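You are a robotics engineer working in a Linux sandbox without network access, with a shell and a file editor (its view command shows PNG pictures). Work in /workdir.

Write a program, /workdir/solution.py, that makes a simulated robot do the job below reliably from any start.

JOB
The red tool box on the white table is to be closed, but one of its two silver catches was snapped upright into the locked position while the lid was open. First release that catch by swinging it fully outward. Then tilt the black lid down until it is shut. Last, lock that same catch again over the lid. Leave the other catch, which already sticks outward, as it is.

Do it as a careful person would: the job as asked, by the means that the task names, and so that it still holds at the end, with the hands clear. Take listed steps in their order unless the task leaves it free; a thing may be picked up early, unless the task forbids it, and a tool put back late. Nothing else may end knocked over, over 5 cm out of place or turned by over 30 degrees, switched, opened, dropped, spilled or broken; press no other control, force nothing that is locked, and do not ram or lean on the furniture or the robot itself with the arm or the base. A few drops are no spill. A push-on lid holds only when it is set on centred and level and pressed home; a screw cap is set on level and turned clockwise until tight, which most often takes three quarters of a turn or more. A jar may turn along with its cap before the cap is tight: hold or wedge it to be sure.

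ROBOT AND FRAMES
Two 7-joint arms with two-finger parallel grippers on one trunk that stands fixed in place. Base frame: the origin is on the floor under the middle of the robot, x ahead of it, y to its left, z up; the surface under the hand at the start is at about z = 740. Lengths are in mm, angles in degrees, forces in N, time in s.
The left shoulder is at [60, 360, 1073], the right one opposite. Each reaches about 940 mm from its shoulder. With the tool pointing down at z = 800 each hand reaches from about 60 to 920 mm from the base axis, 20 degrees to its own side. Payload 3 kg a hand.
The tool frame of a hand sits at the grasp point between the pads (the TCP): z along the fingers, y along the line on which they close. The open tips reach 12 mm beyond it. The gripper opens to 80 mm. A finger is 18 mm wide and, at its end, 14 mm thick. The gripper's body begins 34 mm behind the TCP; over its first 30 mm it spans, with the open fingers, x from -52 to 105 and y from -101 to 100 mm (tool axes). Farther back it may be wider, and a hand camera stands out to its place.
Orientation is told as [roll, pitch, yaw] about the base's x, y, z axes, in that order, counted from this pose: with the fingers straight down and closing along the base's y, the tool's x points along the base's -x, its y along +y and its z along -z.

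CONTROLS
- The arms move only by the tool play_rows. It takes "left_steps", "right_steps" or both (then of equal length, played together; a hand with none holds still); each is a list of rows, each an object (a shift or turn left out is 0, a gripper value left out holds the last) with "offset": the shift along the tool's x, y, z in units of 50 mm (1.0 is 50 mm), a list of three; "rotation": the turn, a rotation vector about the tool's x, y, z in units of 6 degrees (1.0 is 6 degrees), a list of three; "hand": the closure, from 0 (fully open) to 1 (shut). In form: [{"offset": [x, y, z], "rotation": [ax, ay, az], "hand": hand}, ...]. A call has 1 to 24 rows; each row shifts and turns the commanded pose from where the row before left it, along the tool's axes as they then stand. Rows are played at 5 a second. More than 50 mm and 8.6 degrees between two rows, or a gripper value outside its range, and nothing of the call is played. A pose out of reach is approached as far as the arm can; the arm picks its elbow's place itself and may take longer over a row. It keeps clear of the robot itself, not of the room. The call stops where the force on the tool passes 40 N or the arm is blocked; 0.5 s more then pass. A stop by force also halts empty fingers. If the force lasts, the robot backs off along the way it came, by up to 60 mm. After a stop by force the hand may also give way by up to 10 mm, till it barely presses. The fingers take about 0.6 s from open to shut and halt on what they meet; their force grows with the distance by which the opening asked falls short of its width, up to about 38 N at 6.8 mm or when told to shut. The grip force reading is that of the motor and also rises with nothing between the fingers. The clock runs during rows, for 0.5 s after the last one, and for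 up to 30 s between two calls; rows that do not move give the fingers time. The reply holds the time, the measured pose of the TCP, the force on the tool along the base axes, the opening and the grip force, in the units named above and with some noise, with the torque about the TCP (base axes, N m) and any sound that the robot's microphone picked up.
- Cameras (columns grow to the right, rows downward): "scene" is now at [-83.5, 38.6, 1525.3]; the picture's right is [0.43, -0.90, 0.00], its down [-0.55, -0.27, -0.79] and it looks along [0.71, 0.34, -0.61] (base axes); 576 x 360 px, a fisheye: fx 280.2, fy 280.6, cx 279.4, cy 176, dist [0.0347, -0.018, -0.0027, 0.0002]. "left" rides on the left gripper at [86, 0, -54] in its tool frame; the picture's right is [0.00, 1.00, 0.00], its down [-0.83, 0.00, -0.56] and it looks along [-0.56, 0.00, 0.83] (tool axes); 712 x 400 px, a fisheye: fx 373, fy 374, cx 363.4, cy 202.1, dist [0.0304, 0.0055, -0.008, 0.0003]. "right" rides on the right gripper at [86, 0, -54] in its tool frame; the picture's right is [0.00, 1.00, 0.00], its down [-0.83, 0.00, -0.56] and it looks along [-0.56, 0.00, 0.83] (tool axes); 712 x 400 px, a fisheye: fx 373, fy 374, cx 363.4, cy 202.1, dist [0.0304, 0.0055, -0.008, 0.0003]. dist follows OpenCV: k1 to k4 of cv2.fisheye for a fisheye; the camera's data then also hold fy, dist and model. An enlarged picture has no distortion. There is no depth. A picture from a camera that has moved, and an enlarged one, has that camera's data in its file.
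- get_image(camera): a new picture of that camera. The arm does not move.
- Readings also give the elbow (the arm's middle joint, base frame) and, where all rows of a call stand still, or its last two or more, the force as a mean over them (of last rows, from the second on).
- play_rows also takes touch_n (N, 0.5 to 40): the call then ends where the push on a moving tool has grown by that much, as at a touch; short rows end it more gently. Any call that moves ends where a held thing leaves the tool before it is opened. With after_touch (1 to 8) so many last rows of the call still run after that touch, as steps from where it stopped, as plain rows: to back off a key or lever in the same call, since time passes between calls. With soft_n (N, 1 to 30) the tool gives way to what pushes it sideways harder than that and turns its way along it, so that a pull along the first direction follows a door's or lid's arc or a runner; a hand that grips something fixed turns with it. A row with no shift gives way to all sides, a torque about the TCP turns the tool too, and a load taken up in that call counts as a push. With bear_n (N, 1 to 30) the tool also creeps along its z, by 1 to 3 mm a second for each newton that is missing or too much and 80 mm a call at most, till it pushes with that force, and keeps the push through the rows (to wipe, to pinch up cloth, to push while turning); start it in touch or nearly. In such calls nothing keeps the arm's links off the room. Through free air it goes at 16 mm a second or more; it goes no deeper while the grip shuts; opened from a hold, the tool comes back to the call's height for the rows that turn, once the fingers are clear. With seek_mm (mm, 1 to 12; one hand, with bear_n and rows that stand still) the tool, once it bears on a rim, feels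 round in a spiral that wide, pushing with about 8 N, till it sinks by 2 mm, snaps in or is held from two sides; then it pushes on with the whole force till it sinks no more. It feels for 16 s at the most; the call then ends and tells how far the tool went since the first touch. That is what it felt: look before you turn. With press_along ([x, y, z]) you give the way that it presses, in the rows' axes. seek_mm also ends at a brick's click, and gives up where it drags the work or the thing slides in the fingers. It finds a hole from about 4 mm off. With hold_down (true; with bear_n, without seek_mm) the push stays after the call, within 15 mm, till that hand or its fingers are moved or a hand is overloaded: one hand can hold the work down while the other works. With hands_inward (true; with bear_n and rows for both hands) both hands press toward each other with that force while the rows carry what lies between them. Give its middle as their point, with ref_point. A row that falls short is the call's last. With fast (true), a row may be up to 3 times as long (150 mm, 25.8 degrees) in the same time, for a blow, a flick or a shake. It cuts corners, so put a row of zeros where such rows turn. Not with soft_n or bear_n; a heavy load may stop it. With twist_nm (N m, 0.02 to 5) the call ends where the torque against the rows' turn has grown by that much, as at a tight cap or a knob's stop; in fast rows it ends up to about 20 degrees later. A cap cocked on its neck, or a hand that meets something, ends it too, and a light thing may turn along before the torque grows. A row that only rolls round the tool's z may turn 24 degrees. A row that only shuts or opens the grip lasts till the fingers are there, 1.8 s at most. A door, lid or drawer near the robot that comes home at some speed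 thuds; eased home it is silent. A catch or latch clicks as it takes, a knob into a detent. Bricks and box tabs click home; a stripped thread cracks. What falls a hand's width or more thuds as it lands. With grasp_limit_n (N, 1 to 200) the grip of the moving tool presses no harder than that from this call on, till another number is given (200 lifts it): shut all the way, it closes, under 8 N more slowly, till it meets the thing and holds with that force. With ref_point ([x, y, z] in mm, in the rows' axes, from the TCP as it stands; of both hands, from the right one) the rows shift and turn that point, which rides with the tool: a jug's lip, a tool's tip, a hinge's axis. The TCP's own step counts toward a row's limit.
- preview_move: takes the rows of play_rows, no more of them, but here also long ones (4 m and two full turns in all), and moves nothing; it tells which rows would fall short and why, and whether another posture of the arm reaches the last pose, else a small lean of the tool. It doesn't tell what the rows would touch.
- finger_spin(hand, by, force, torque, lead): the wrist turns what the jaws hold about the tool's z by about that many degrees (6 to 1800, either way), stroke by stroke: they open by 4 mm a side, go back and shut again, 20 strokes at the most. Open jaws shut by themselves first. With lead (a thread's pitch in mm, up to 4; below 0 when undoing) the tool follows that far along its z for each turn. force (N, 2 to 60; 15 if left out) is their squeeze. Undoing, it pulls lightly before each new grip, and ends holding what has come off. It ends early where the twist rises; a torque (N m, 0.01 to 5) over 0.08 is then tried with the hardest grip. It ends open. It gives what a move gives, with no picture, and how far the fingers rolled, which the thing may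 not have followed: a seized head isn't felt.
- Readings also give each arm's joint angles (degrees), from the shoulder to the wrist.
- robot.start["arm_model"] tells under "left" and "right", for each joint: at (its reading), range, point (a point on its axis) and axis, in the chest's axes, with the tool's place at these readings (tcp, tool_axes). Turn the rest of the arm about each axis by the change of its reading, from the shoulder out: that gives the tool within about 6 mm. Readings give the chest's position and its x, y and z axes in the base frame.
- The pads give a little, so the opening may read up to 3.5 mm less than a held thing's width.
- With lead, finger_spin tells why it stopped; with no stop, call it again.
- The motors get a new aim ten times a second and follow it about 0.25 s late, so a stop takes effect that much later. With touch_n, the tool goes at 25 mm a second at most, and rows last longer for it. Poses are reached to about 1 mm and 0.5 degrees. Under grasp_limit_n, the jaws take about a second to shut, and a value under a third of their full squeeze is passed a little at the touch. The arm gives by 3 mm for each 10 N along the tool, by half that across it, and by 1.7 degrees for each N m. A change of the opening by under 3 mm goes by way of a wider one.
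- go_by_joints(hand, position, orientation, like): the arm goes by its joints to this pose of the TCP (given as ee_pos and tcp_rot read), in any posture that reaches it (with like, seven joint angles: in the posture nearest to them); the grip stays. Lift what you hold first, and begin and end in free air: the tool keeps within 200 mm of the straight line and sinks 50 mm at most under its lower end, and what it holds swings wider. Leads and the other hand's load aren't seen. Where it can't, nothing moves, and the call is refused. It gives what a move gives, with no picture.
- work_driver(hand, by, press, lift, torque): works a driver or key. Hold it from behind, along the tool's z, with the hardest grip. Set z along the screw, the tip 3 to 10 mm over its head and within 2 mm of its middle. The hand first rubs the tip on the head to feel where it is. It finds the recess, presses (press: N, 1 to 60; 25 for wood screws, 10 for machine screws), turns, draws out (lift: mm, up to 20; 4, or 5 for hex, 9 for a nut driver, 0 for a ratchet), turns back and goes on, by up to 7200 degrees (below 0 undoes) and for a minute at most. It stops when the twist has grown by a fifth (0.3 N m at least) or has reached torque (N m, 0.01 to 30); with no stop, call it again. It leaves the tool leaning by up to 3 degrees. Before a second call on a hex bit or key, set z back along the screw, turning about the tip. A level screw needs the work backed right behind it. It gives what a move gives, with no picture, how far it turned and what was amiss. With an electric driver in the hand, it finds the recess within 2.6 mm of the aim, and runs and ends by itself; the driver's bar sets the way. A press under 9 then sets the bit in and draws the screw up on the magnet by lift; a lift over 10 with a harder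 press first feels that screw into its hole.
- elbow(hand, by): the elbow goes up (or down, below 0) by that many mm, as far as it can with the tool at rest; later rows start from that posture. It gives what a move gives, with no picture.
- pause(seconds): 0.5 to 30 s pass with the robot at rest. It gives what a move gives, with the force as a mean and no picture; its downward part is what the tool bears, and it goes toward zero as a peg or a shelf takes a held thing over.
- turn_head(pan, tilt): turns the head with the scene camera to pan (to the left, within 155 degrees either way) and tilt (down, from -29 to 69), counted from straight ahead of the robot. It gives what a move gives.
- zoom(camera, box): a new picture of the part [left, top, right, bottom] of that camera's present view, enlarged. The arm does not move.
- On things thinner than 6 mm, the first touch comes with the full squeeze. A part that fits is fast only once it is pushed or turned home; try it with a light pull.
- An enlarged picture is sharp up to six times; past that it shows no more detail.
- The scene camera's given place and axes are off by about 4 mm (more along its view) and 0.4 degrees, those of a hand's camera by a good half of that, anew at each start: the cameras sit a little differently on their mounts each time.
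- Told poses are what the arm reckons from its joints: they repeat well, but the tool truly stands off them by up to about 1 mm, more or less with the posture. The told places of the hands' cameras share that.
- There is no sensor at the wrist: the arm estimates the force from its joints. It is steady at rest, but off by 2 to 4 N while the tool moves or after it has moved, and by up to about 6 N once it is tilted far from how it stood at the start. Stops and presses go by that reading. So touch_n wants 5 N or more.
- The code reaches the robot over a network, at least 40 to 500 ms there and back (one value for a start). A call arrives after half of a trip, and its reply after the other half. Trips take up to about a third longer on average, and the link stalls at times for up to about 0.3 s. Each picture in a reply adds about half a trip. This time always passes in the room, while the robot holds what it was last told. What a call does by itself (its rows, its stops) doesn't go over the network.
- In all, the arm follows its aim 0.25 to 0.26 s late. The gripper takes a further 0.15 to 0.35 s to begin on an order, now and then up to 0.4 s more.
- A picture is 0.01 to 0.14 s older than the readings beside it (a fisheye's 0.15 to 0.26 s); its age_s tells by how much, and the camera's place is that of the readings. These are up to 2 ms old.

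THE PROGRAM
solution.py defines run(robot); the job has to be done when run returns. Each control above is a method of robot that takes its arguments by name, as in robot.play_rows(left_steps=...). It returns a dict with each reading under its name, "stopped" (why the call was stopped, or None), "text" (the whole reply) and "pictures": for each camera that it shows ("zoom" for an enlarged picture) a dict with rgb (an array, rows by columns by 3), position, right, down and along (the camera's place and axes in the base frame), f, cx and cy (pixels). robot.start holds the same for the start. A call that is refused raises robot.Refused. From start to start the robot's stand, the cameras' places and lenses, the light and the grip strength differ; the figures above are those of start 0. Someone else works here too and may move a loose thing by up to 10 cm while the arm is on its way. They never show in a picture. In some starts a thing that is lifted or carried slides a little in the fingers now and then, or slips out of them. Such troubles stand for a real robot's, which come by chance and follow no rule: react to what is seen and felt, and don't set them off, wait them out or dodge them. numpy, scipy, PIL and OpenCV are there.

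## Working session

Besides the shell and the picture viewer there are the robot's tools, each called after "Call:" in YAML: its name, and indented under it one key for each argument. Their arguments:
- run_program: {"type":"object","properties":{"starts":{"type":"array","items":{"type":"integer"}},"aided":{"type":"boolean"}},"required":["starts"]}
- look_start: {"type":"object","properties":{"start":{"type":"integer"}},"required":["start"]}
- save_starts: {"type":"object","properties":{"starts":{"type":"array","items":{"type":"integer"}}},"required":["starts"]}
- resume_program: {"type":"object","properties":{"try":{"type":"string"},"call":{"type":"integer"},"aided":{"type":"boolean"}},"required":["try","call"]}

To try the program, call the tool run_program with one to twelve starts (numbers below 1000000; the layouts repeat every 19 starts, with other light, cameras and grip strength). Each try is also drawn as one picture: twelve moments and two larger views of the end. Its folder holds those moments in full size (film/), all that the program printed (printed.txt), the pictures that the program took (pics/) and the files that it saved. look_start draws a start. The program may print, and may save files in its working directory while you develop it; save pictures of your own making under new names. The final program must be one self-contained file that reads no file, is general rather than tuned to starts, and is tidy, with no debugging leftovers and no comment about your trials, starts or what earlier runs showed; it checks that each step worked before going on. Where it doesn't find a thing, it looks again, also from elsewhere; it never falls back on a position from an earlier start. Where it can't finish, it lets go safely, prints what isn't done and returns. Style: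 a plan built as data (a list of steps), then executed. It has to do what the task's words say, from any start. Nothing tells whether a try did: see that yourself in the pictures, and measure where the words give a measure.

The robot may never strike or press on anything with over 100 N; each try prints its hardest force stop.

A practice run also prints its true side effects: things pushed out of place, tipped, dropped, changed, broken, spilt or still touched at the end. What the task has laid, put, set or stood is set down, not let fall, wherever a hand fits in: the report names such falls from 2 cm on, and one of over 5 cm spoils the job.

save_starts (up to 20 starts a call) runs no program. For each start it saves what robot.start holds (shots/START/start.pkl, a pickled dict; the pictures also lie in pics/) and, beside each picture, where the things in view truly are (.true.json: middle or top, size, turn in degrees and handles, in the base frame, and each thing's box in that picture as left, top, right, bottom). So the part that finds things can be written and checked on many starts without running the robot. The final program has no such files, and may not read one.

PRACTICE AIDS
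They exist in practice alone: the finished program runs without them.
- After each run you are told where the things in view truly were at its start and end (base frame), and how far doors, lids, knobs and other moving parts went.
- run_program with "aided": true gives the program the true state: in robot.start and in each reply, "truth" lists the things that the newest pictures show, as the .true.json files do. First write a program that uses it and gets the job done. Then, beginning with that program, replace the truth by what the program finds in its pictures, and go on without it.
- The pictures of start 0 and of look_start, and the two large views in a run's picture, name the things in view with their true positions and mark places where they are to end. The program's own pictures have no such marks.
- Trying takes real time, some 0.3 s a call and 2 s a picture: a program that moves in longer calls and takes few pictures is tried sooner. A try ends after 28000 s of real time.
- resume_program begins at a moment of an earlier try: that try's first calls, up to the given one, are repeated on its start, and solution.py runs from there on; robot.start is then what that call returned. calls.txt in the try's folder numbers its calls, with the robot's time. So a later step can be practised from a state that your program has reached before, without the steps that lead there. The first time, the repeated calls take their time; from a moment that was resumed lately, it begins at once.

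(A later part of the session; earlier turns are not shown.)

View /workdir/dev/m0.png

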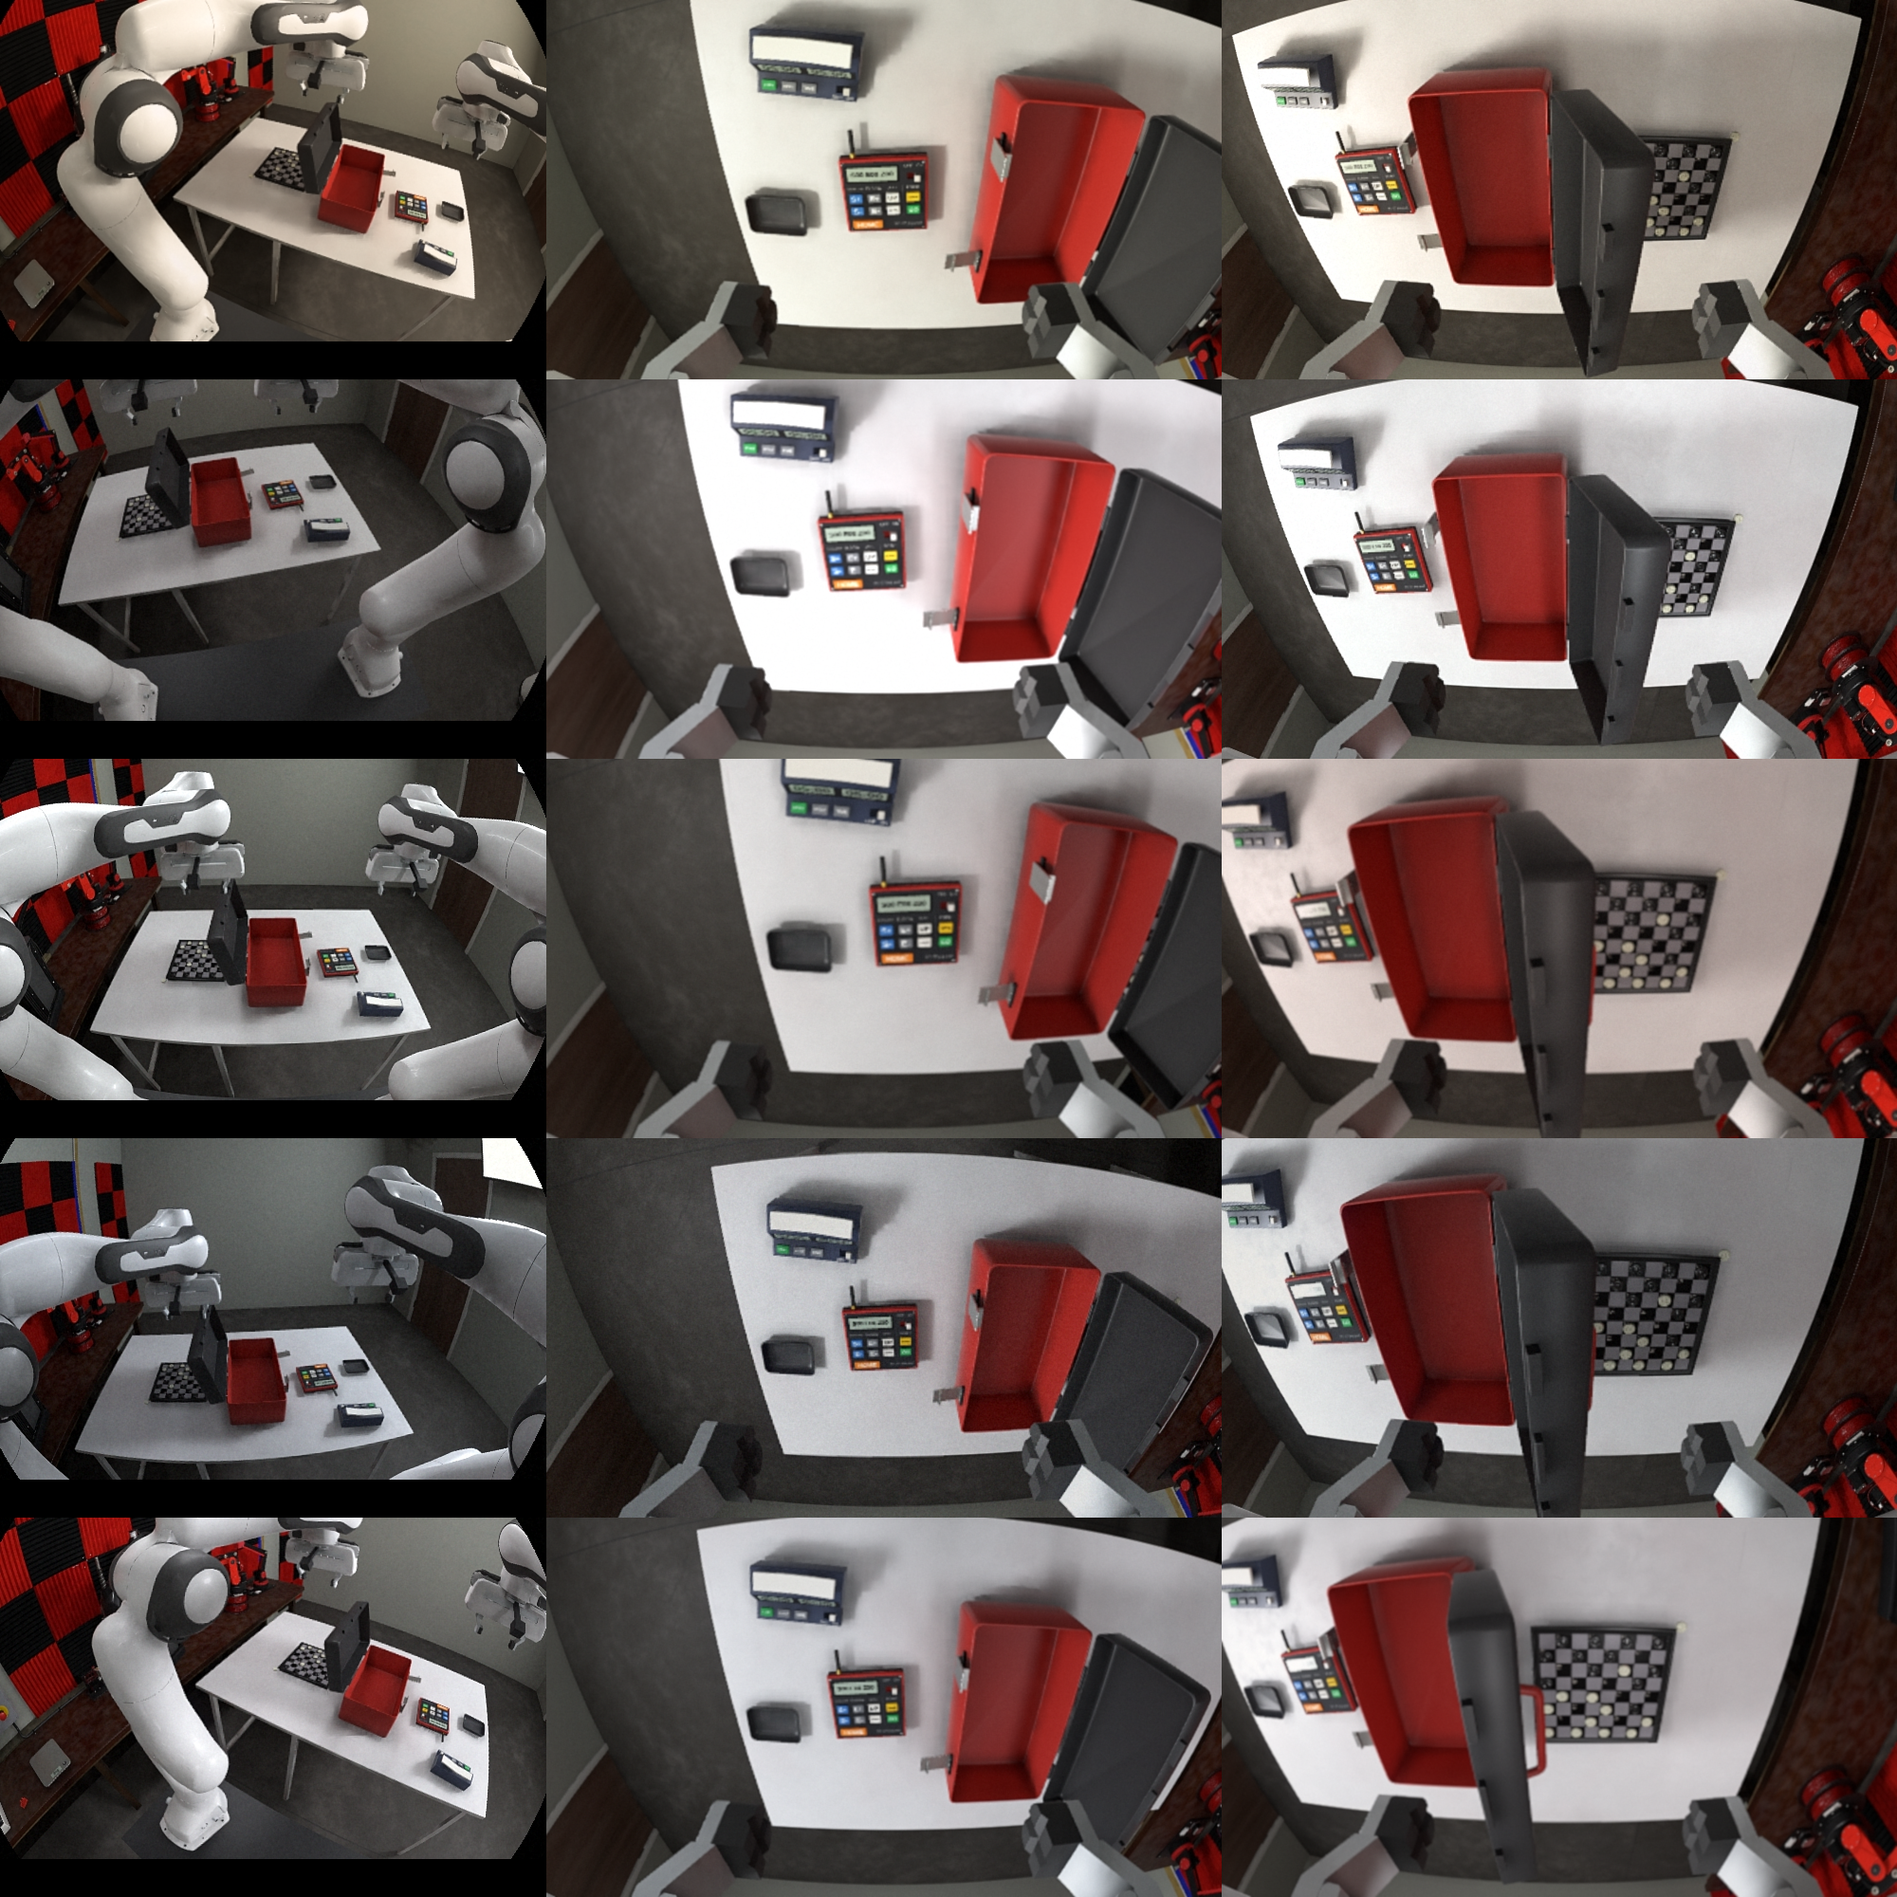

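View /workdir/dev/m2.png

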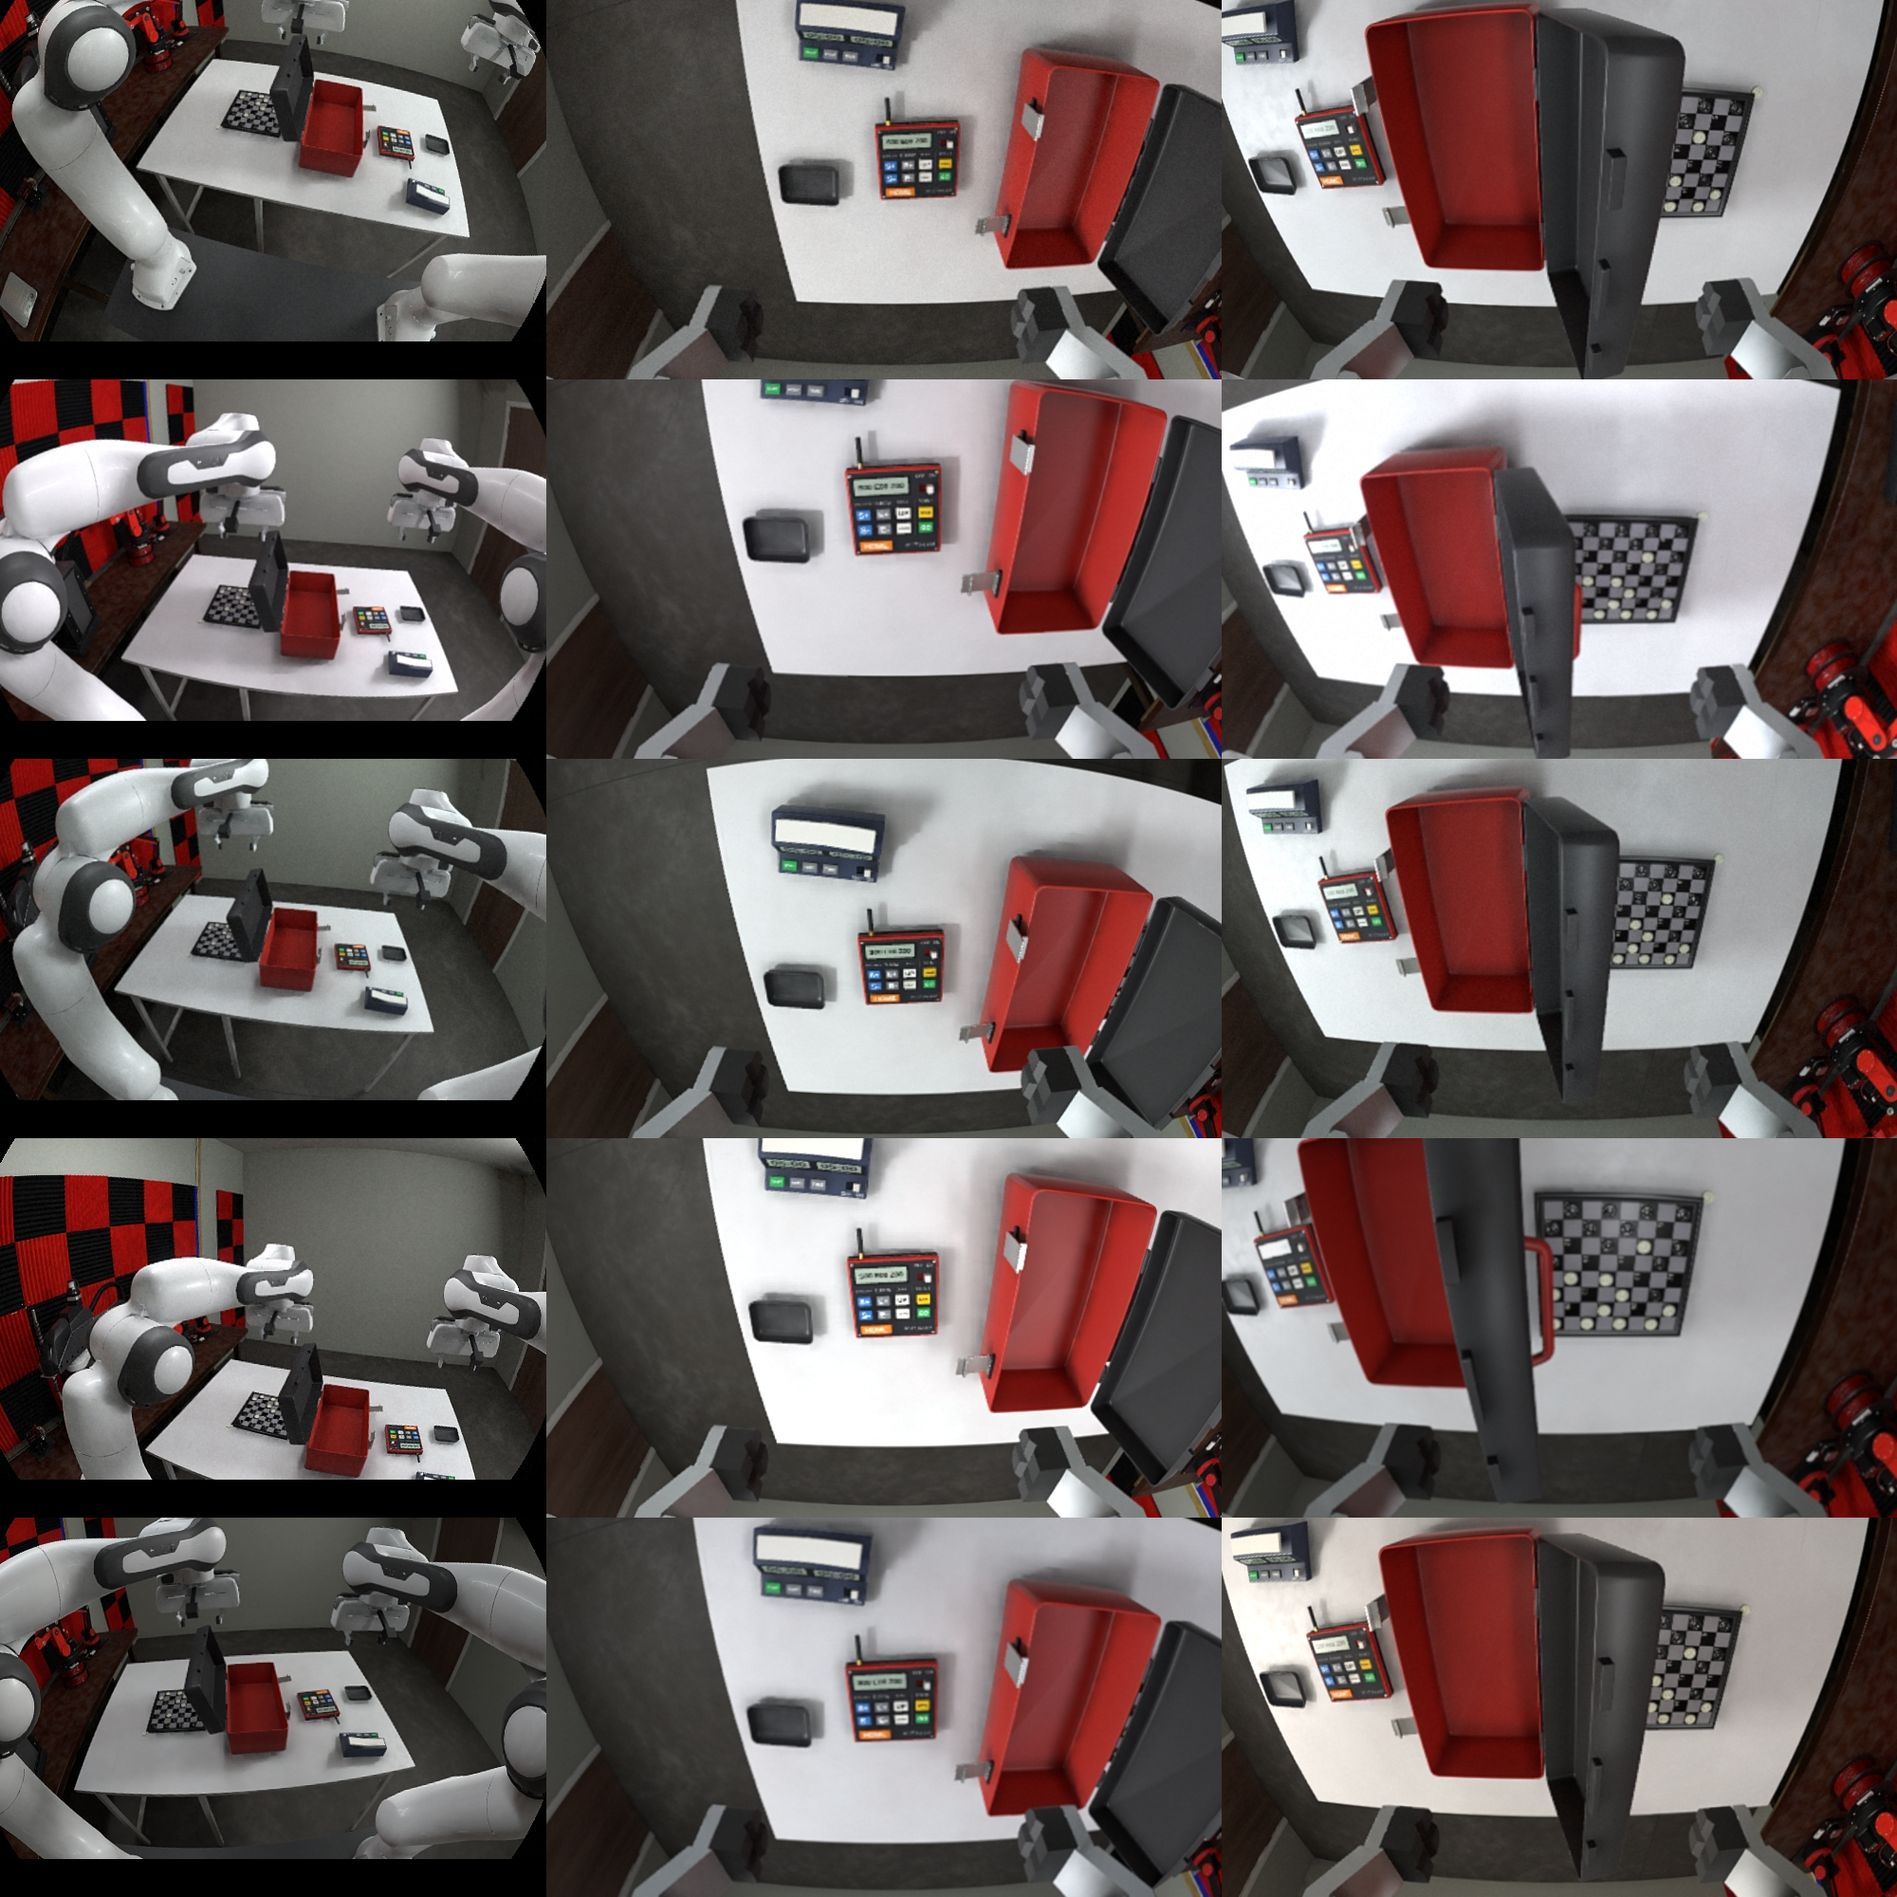

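```bash
cd /workdir; cat > dev/lib.py <<'E'
import numpy as np, pickle, cv2
from scipy.spatial.transform import Rotation as Rot
R0=np.diag([-1.,1.,-1.])
def rpy(a): return Rot.from_euler('xyz',a,degrees=True).as_matrix()@R0
def to_rpy(R): return Rot.from_matrix(R@R0).as_euler('xyz',degrees=True)
def frame(z,y):
    z=np.array(z,float);z/=np.linalg.norm(z);y=np.array(y,float);y-=z*(y@z);y/=np.linalg.norm(y)
    return np.column_stack([np.cross(y,z),y,z])
def lookat(cam,target,right):
    a=np.array(target,float)-cam;a/=np.linalg.norm(a)
    r=np.array(right,float);r-=a*(r@a);r/=np.linalg.norm(r)
    d=np.cross(a,r)
    C=np.column_stack([[0,1,0],[-.8265,0,-.5629],[-.5629,0,.8265]])
    R=np.column_stack([r,d,a])@C.T
    R=Rot.from_matrix(R).as_matrix()
    return np.array(cam)-R@np.array([86,0,-54.]),R
class B:
    def __init__(s,robot): s.r=robot; s.last=robot.start; s.n=0
    def pose(s,h): return np.array(s.last[h+'_ee_pos']),rpy(s.last[h+'_tcp_rot'])
    def rows(s,h,ways,step=40,turn=7,hand=None):
        p,R=s.pose(h);rows=[]
        for q,Q in ways:
            q=np.array(q,float)
            if Q is None: Q=R
            rv=Rot.from_matrix(R.T@Q).as_rotvec()
            n=max(1,int(np.ceil(max(np.linalg.norm(q-p)/step,np.degrees(np.linalg.norm(rv))/turn))))
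            d=(q-p)/n
            for i in range(n):
                row={'offset':[float(v) for v in R.T@d/50],'rotation':[float(v) for v in np.degrees(rv)/n/6]}
                if hand is not None: row['hand']=hand
                rows.append(row)
                R=R@Rot.from_rotvec(rv/n).as_matrix()
            p=q
        return rows
    def note(s,h,tag=''):
        l=s.last
        print(tag,'t',l['time_s'],h,l[h+'_ee_pos'],l[h+'_tcp_rot'],'F',l[h+'_wrist_force'],'M',l[h+'_moment'],'w',l[h+'_grip_width'],l[h+'_gripper_force'],'J',l[h+'_joint angles'],'stop',l['stopped'],[ (t['name'][:14],t.get('now')) for t in l.get('truth',{}) ] if isinstance(l.get('truth'),list) else l.get('truth'), l.get('sound',''))
    def go(s,h,ways,step=40,turn=7,hand=None,tag='',**kw):
        rows=s.rows(h,ways,step,turn,hand)
        for i in range(0,len(rows),24):
            s.last=s.r.play_rows(**{h+'_steps':rows[i:i+24]},**kw)
            s.note(h,tag)
            if s.last['stopped']: break
        return s.last
    def save(s,name,pic):
        pickle.dump(pic,open(name+'.pkl','wb'))
    def snap(s,cam,name):
        r=s.r.get_image(camera=cam); s.save(name,r['pictures'][cam]); return r['pictures'][cam]
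    def zoom(s,cam,box,name):
        r=s.r.zoom(camera=cam,box=box); s.save(name,r['pictures']['zoom']); return r['pictures']['zoom']
E
cat > dev/e1.py <<'E'
def run(robot):
    b=B(robot)
    print(robot.start.get('truth'))
    c=np.array([588,-165,865.])
    p,R=lookat(np.array([400,-185,960.]),c,[0,1,0])
    print(p,to_rpy(R))
    # end view of catch
    p,R=lookat(np.array([430,-200,1050.]),c,[0,1,0]); print(p,to_rpy(R))
    b.go('right',[(p,R)]); print(b.last['text']); print(b.last.keys(), b.last['pictures'].keys())
    b.snap('right','a'); z=b.zoom('right',[283,142,443,262],'az'); print({k:v for k,v in z.items() if k!='rgb'}, z['rgb'].shape)
    p,R=lookat(np.array([380,-175,960.]),c,[0,1,0]); print(p,to_rpy(R))
    b.go('right',[(p,R)])
    b.snap('right','b'); b.zoom('right',[283,142,443,262],'bz')
    # front view
    p,R=lookat(np.array([600,-380,1000.]),c,[-1,0,0]); print(p,to_rpy(R))
    b.go('right',[(b.pose('right')[0]+[0,-100,100],None),(p,R)])
    b.snap('right','c'); b.zoom('right',[283,142,443,262],'cz')
    # lid from behind
    p,R=lookat(np.array([380,220,1130.]),[700,130,980],[0,1,0]); print(p,to_rpy(R))
    b.go('left',[(p,R)])
    b.snap('left','d'); b.zoom('left',[183,80,543,330],'dz')
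    robot.turn_head(pan=0,tilt=38)
    b.snap('scene','s'); b.zoom('scene',[170,120,370,260],'sz')
E
cat dev/lib.py dev/e1.py > solution.py
```

```text
(no output)
```

Call:
run_program:
  starts: [2]
  aided: true

```text
start 2: the program ran to its end; ended at 13 s after 15 calls; force stops 0; side effects: none; picture: runs/002_start2/film.png
truly, at the start (base frame, mm): left tool box catch middle [588.0, -168.0, 865.0], turned to 0.0 degrees (shut 0.0, open 80.0); tool box lid middle [700.0, 125.0, 959.0], turned to 105.0 degrees (shut 0.0, open 105.0); game clock rocker middle [455.0, -437.0, 800.0], turned to -5.0 degrees (shut -5.0, open 5.0)
truly, at the end (base frame, mm): left tool box catch middle [588.0, -168.0, 865.0], turned to 0.0 degrees (shut 0.0, open 80.0); tool box lid middle [700.0, 125.0, 959.0], turned to 105.0 degrees (shut 0.0, open 105.0); button pad power switch middle [674.0, -271.0, 770.0], slid to 12.0 (shut 0.0, open 12.0); save button middle [714.0, -276.0, 768.0], slid to -0.0 (shut 0.0, open 2.0); up button middle [716.0, -312.0, 768.0], slid to -0.0 (shut 0.0, open 2.0); game clock power switch middle [527.0, -382.0, 762.0], slid to 12.0 (shut 0.0, open 12.0); elbow plus button middle [718.0, -344.0, 768.0], slid to -0.0 (shut 0.0, open 2.0); go button middle [741.0, -275.0, 768.0], slid to -0.0 (shut 0.0, open 2.0); down button middle [743.0, -311.0, 768.0], slid to -0.0 (shut 0.0, open 2.0); button pad middle [695.0, -326.0, 753.0], turned 93.0 degrees; shoulder plus button middle [720.0, -376.0, 768.0], slid to -0.0 (shut 0.0, open 2.0); elbow minus button middle [745.0, -343.0, 768.0], slid to -0.0 (shut 0.0, open 2.0); right tool box catch middle [812.0, -191.0, 829.0], turned to 80.0 degrees (shut 0.0, open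 80.0); shoulder minus button middle [747.0, -375.0, 768.0], slid to -0.0 (shut 0.0, open 2.0); game clock rocker middle [455.0, -437.0, 800.0], turned to -5.0 degrees (shut -5.0, open 5.0); game clock time button middle [521.0, -440.0, 760.0], slid to -0.0 (shut 0.0, open 2.0)
truly, parts that move: left tool box catch turns from 0 (shut) to 80 (open) degrees: 0 at the start, 0 to 0 on the way, 0 at the end; tool box lid turns from 0 (shut) to 105 (open) degrees: 105 at the start, 105 to 105 on the way, 105 at the end; game clock rocker turns from -5 (shut) to 5 (open) degrees: -5 at the start, -5 to -5 on the way, -5 at the end; button pad power switch slides from 0 (shut) to 12 (open) mm: 12 at the start, 12 to 12 on the way, 12 at the end; game clock power switch slides from 0 (shut) to 12 (open) mm: 12 at the start, 12 to 12 on the way, 12 at the end; save button slides from 0 (shut) to 2 (open) mm: -0 at the start, -0 to -0 on the way, -0 at the end; up button slides from 0 (shut) to 2 (open) mm: -0 at the start, -0 to -0 on the way, -0 at the end; go button slides from 0 (shut) to 2 (open) mm: -0 at the start, -0 to -0 on the way, -0 at the end
rce', 'left_joint angles', 'left_elbow', 'right_ee_pos', 'right_tcp_rot', 'right_wrist_force', 'right_moment', 'right_grip_width', 'right_gripper_force', 'right_joint angles', 'right_elbow', "right joints allow a turn about the tool's z of", 'chest position', 'chest axes', 'head pan, tilt', 'truth', 'pictures']) dict_keys([])
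{'position': array([ 430.7, -200.8, 1050.8]), 'right': array([-0.0952,  0.9895,  0.1087]), 'down': array([0.7588, 0.0014, 0.6514]), 'along': array([ 0.6444,  0.1445, -0.7509]), 'f': 1624.5, 'cx': 357.7, 'cy': 356.6, 'age_s': 0.182} (712, 712, 3)
[ 481.45382838 -170.93500055  958.38863854] [  1.21604061 -31.20992264   1.64777205]
 t 4.2 right [481.1, -170.1, 958.1] [1.3, -31.1, 1.4] F [0.1, -1.1, -0.1] M [-0.09, -0.11, 0.31] w 79.9 0.0 J [-21.0, -12.3, 41.2, 158.3, -40.6, 1.6, 60.3] stop None [('left tool box ', 0.0), ('tool box lid', 105.0), ('button pad pow', 12.0), ('game clock pow', 12.0), ('tool box', None), ('game clock roc', -5.0), ('save button', -0.0), ('game clock', None), ('up button', -0.0), ('game clock tim', -0.0), ('go button', -0.0), ('button pad', None), ('elbow plus but', -0.0), ('down button', -0.0), ('right tool box', 80.0), ('game clock res', -0.0)] 
[ 595.60695449 -279.6572169   985.03246747] [  1.57052416 -23.6384829   91.66252849]
 t 8.9 right [596.5, -279.7, 985.7] [1.7, -23.5, 91.7] F [1.1, -0.6, 1.1] M [-0.13, 0.2, -0.1] w 79.9 0.0 J [109.9, -21.8, -104.5, 126.0, 3.3, 49.0, -89.8] stop None [('left tool box ', 0.0), ('tool box lid', 105.0), ('button pad pow', 12.0), ('save button', -0.0), ('up button', -0.0), ('game clock pow', 12.0), ('elbow plus but', -0.0), ('go button', -0.0), ('down button', -0.0), ('button pad', None), ('shoulder plus ', -0.0), ('elbow minus bu', -0.0), ('shoulder minus', -0.0), ('right tool box', 80.0), ('game clock roc', -5.0), ('game clock tim', -0.0)] 
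[ 478.90766666  197.03865971 1128.56810357] [ -7.02790784 -31.12106721  -9.33880556]
 t 11.1 left [478.2, 197.3, 1128.7] [-7.3, -31.3, -9.3] F [0.5, -0.3, 0.2] M [-0.1, 0.31, -0.1] w 79.9 0.2 J [20.9, -34.0, 0.3, 154.5, 2.5, 27.5, 7.9] stop None [('left tool box ', 0.0), ('tool box lid', 105.0), ('button pad pow', 12.0), ('save button', -0.0), ('up button', -0.0), ('game clock pow', 12.0), ('elbow plus but', -0.0), ('go button', -0.0), ('down button', -0.0), ('button pad', None), ('shoulder plus ', -0.0), ('elbow minus bu', -0.0), ('shoulder minus', -0.0), ('right tool box', 80.0), ('game clock roc', -5.0), ('game clock tim', -0.0)]
```

```bash
cd /workdir; ls runs runs/002_start2 runs/002_start2/pics; head -c 7000 runs/002_start2/printed.txt; cat runs/002_start2/calls.txt
```

```text
runs:
002_start2

runs/002_start2:
a.pkl
az.pkl
b.pkl
bz.pkl
c.pkl
calls.txt
cz.pkl
d.pkl
dz.pkl
film
film.png
pics
printed.txt
s.pkl
solution.py
sz.pkl

runs/002_start2/pics:
000_left.json
000_left.png
000_right.json
000_right.png
000_scene.json
000_scene.png
002_right.json
002_right.png
003_zoom.json
003_zoom.png
005_right.json
005_right.png
006_zoom.json
006_zoom.png
009_right.json
009_right.png
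010_zoom.json
010_zoom.png
012_left.json
012_left.png
013_zoom.json
013_zoom.png
015_scene.json
015_scene.png
016_zoom.json
016_zoom.png
[{'name': 'left tool box catch', 'centre': [588.0, -168.0, 865.0], 'handles': [[588.0, -169.0, 886.0]], 'moves': 'turns', 'axis': [1.0, 0.0, 0.0], 'pivot': [588.0, -158.0, 833.0], 'now': 0.0, 'shut_open': [0.0, 80.0]}, {'name': 'tool box lid', 'centre': [700.0, 125.0, 959.0], 'handles': [[700.0, 118.0, 1073.0]], 'moves': 'turns', 'axis': [-1.0, 0.0, 0.0], 'pivot': [700.0, 56.0, 864.0], 'now': 105.0, 'shut_open': [0.0, 105.0]}, {'name': 'game clock rocker', 'centre': [455.0, -437.0, 800.0], 'handles': [[447.0, -492.0, 800.0], [463.0, -383.0, 810.0]], 'moves': 'turns', 'axis': [-0.99, 0.14, 0.0], 'pivot': [455.0, -437.0, 794.0], 'now': -5.0, 'shut_open': [-5.0, 5.0]}]
[ 501.01878283 -176.20528349  954.53570883] [  2.79406934 -29.00870391   3.48810681]
[ 520.74550218 -186.75110084 1006.39127948] [ 6.25649891 -6.49319236  4.62731608]
 t 2.2 right [520.9, -187.5, 1006.2] [6.2, -6.6, 4.7] F [-0.3, -0.3, 0.8] M [-0.23, -0.03, -0.01] w 79.9 0.1 J [11.3, -8.1, 8.4, 140.4, 8.6, 39.9, 8.4] stop None [('left tool box ', 0.0), ('tool box lid', 105.0), ('button pad pow', 12.0), ('game clock pow', 12.0), ('tool box', None), ('save button', -0.0), ('game clock roc', -5.0), ('up button', -0.0), ('go button', -0.0), ('right tool box', 80.0), ('elbow plus but', -0.0), ('down button', -0.0), ('button pad', None), ('game clock tim', -0.0), ('game clock', None), ('elbow minus bu', -0.0)] 
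time_s: 2.2
left_ee_pos: [499.9, 141.0, 1225.2]
left_tcp_rot: [0.0, 0.0, 0.0]
left_wrist_force: [0.4, -0.4, 0.0]
left_moment: [-0.01, 0.32, -0.2]
left_grip_width: 79.9
left_gripper_force: 0.2
left_joint angles: [19.0, -12.6, 6.6, 109.9, 1.4, 82.6, 25.2]
left_elbow: [66.8, 347.0, 1399.2]
right_ee_pos: [520.9, -187.5, 1006.2]
right_tcp_rot: [6.2, -6.6, 4.7]
right_wrist_force: [-0.3, -0.3, 0.8]
right_moment: [-0.23, -0.03, -0.01]
right_grip_width: 79.9
right_gripper_force: 0.1
right_joint angles: [11.3, -8.1, 8.4, 140.4, 8.6, 39.9, 8.4]
right_elbow: [93.0, -340.9, 1397.1]
right joints allow a turn about the tool's z of: [110.0, -220.0]
chest position: [-0.1, 0.0, 1072.9]
chest axes: [[1.0, 0.0, 0.0001], [0.0, 1.0, 0.0001], [-0.0001, -0.0001, 1.0]]
head pan, tilt: [-0.8, 36.2]
dict_keys(['stopped', 'text', 'time_s', 'left_ee_pos', 'left_tcp_rot', 'left_wrist_force', 'left_moment', 'left_grip_width', 'left_gripper_force', 'left_joint angles', 'left_elbow', 'right_ee_pos', 'right_tcp_rot', 'right_wrist_force', 'right_moment', 'right_grip_width', 'right_gripper_force', 'right_joint angles', 'right_elbow', "right joints allow a turn about the tool's z of", 'chest position', 'chest axes', 'head pan, tilt', 'truth', 'pictures']) dict_keys([])
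{'position': array([ 430.7, -200.8, 1050.8]), 'right': array([-0.0952,  0.9895,  0.1087]), 'down': array([0.7588, 0.0014, 0.6514]), 'along': array([ 0.6444,  0.1445, -0.7509]), 'f': 1624.5, 'cx': 357.7, 'cy': 356.6, 'age_s': 0.182} (712, 712, 3)
[ 481.45382838 -170.93500055  958.38863854] [  1.21604061 -31.20992264   1.64777205]
 t 4.2 right [481.1, -170.1, 958.1] [1.3, -31.1, 1.4] F [0.1, -1.1, -0.1] M [-0.09, -0.11, 0.31] w 79.9 0.0 J [-21.0, -12.3, 41.2, 158.3, -40.6, 1.6, 60.3] stop None [('left tool box ', 0.0), ('tool box lid', 105.0), ('button pad pow', 12.0), ('game clock pow', 12.0), ('tool box', None), ('game clock roc', -5.0), ('save button', -0.0), ('game clock', None), ('up button', -0.0), ('game clock tim', -0.0), ('go button', -0.0), ('button pad', None), ('elbow plus but', -0.0), ('down button', -0.0), ('right tool box', 80.0), ('game clock res', -0.0)] 
[ 595.60695449 -279.6572169   985.03246747] [  1.57052416 -23.6384829   91.66252849]
 t 8.9 right [596.5, -279.7, 985.7] [1.7, -23.5, 91.7] F [1.1, -0.6, 1.1] M [-0.13, 0.2, -0.1] w 79.9 0.0 J [109.9, -21.8, -104.5, 126.0, 3.3, 49.0, -89.8] stop None [('left tool box ', 0.0), ('tool box lid', 105.0), ('button pad pow', 12.0), ('save button', -0.0), ('up button', -0.0), ('game clock pow', 12.0), ('elbow plus but', -0.0), ('go button', -0.0), ('down button', -0.0), ('button pad', None), ('shoulder plus ', -0.0), ('elbow minus bu', -0.0), ('shoulder minus', -0.0), ('right tool box', 80.0), ('game clock roc', -5.0), ('game clock tim', -0.0)] 
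[ 478.90766666  197.03865971 1128.56810357] [ -7.02790784 -31.12106721  -9.33880556]
 t 11.1 left [478.2, 197.3, 1128.7] [-7.3, -31.3, -9.3] F [0.5, -0.3, 0.2] M [-0.1, 0.31, -0.1] w 79.9 0.2 J [20.9, -34.0, 0.3, 154.5, 2.5, 27.5, 7.9] stop None [('left tool box ', 0.0), ('tool box lid', 105.0), ('button pad pow', 12.0), ('save button', -0.0), ('up button', -0.0), ('game clock pow', 12.0), ('elbow plus but', -0.0), ('go button', -0.0), ('down button', -0.0), ('button pad', None), ('shoulder plus ', -0.0), ('elbow minus bu', -0.0), ('shoulder minus', -0.0), ('right tool box', 80.0), ('game clock roc', -5.0), ('game clock tim', -0.0)] 
1 2.2 s play_rows
2 2.3 s get_image
3 2.5 s zoom
4 4.2 s play_rows
5 4.4 s get_image
6 4.7 s zoom
7 8.9 s play_rows
8 9.1 s get_image
9 9.3 s zoom
10 11.1 s play_rows
11 11.2 s get_image
12 11.4 s zoom
13 12.6 s turn_head
14 12.7 s get_image
15 12.8 s zoom
```

```bash
cd /workdir; cat > dev/mont.py <<'E'
import sys
from PIL import Image
out=sys.argv[1];cols=int(sys.argv[2]);ims=[Image.open(f).convert('RGB') for f in sys.argv[3:]]
w=max(i.width for i in ims)
rows=[ims[i:i+cols] for i in range(0,len(ims),cols)]
H=sum(max(i.height for i in r) for r in rows)
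W=Image.new('RGB',(w*cols,H));y=0
for r in rows:
    for k,i in enumerate(r): W.paste(i,(k*w,y))
    y+=max(i.height for i in r)
W.save(out)
E
cd runs/002_start2/pics; python3 /workdir/dev/mont.py /workdir/dev/v.png 2 003_zoom.png 006_zoom.png 010_zoom.png 013_zoom.png 009_right.png 012_left.png
```

```text
(no output)
```

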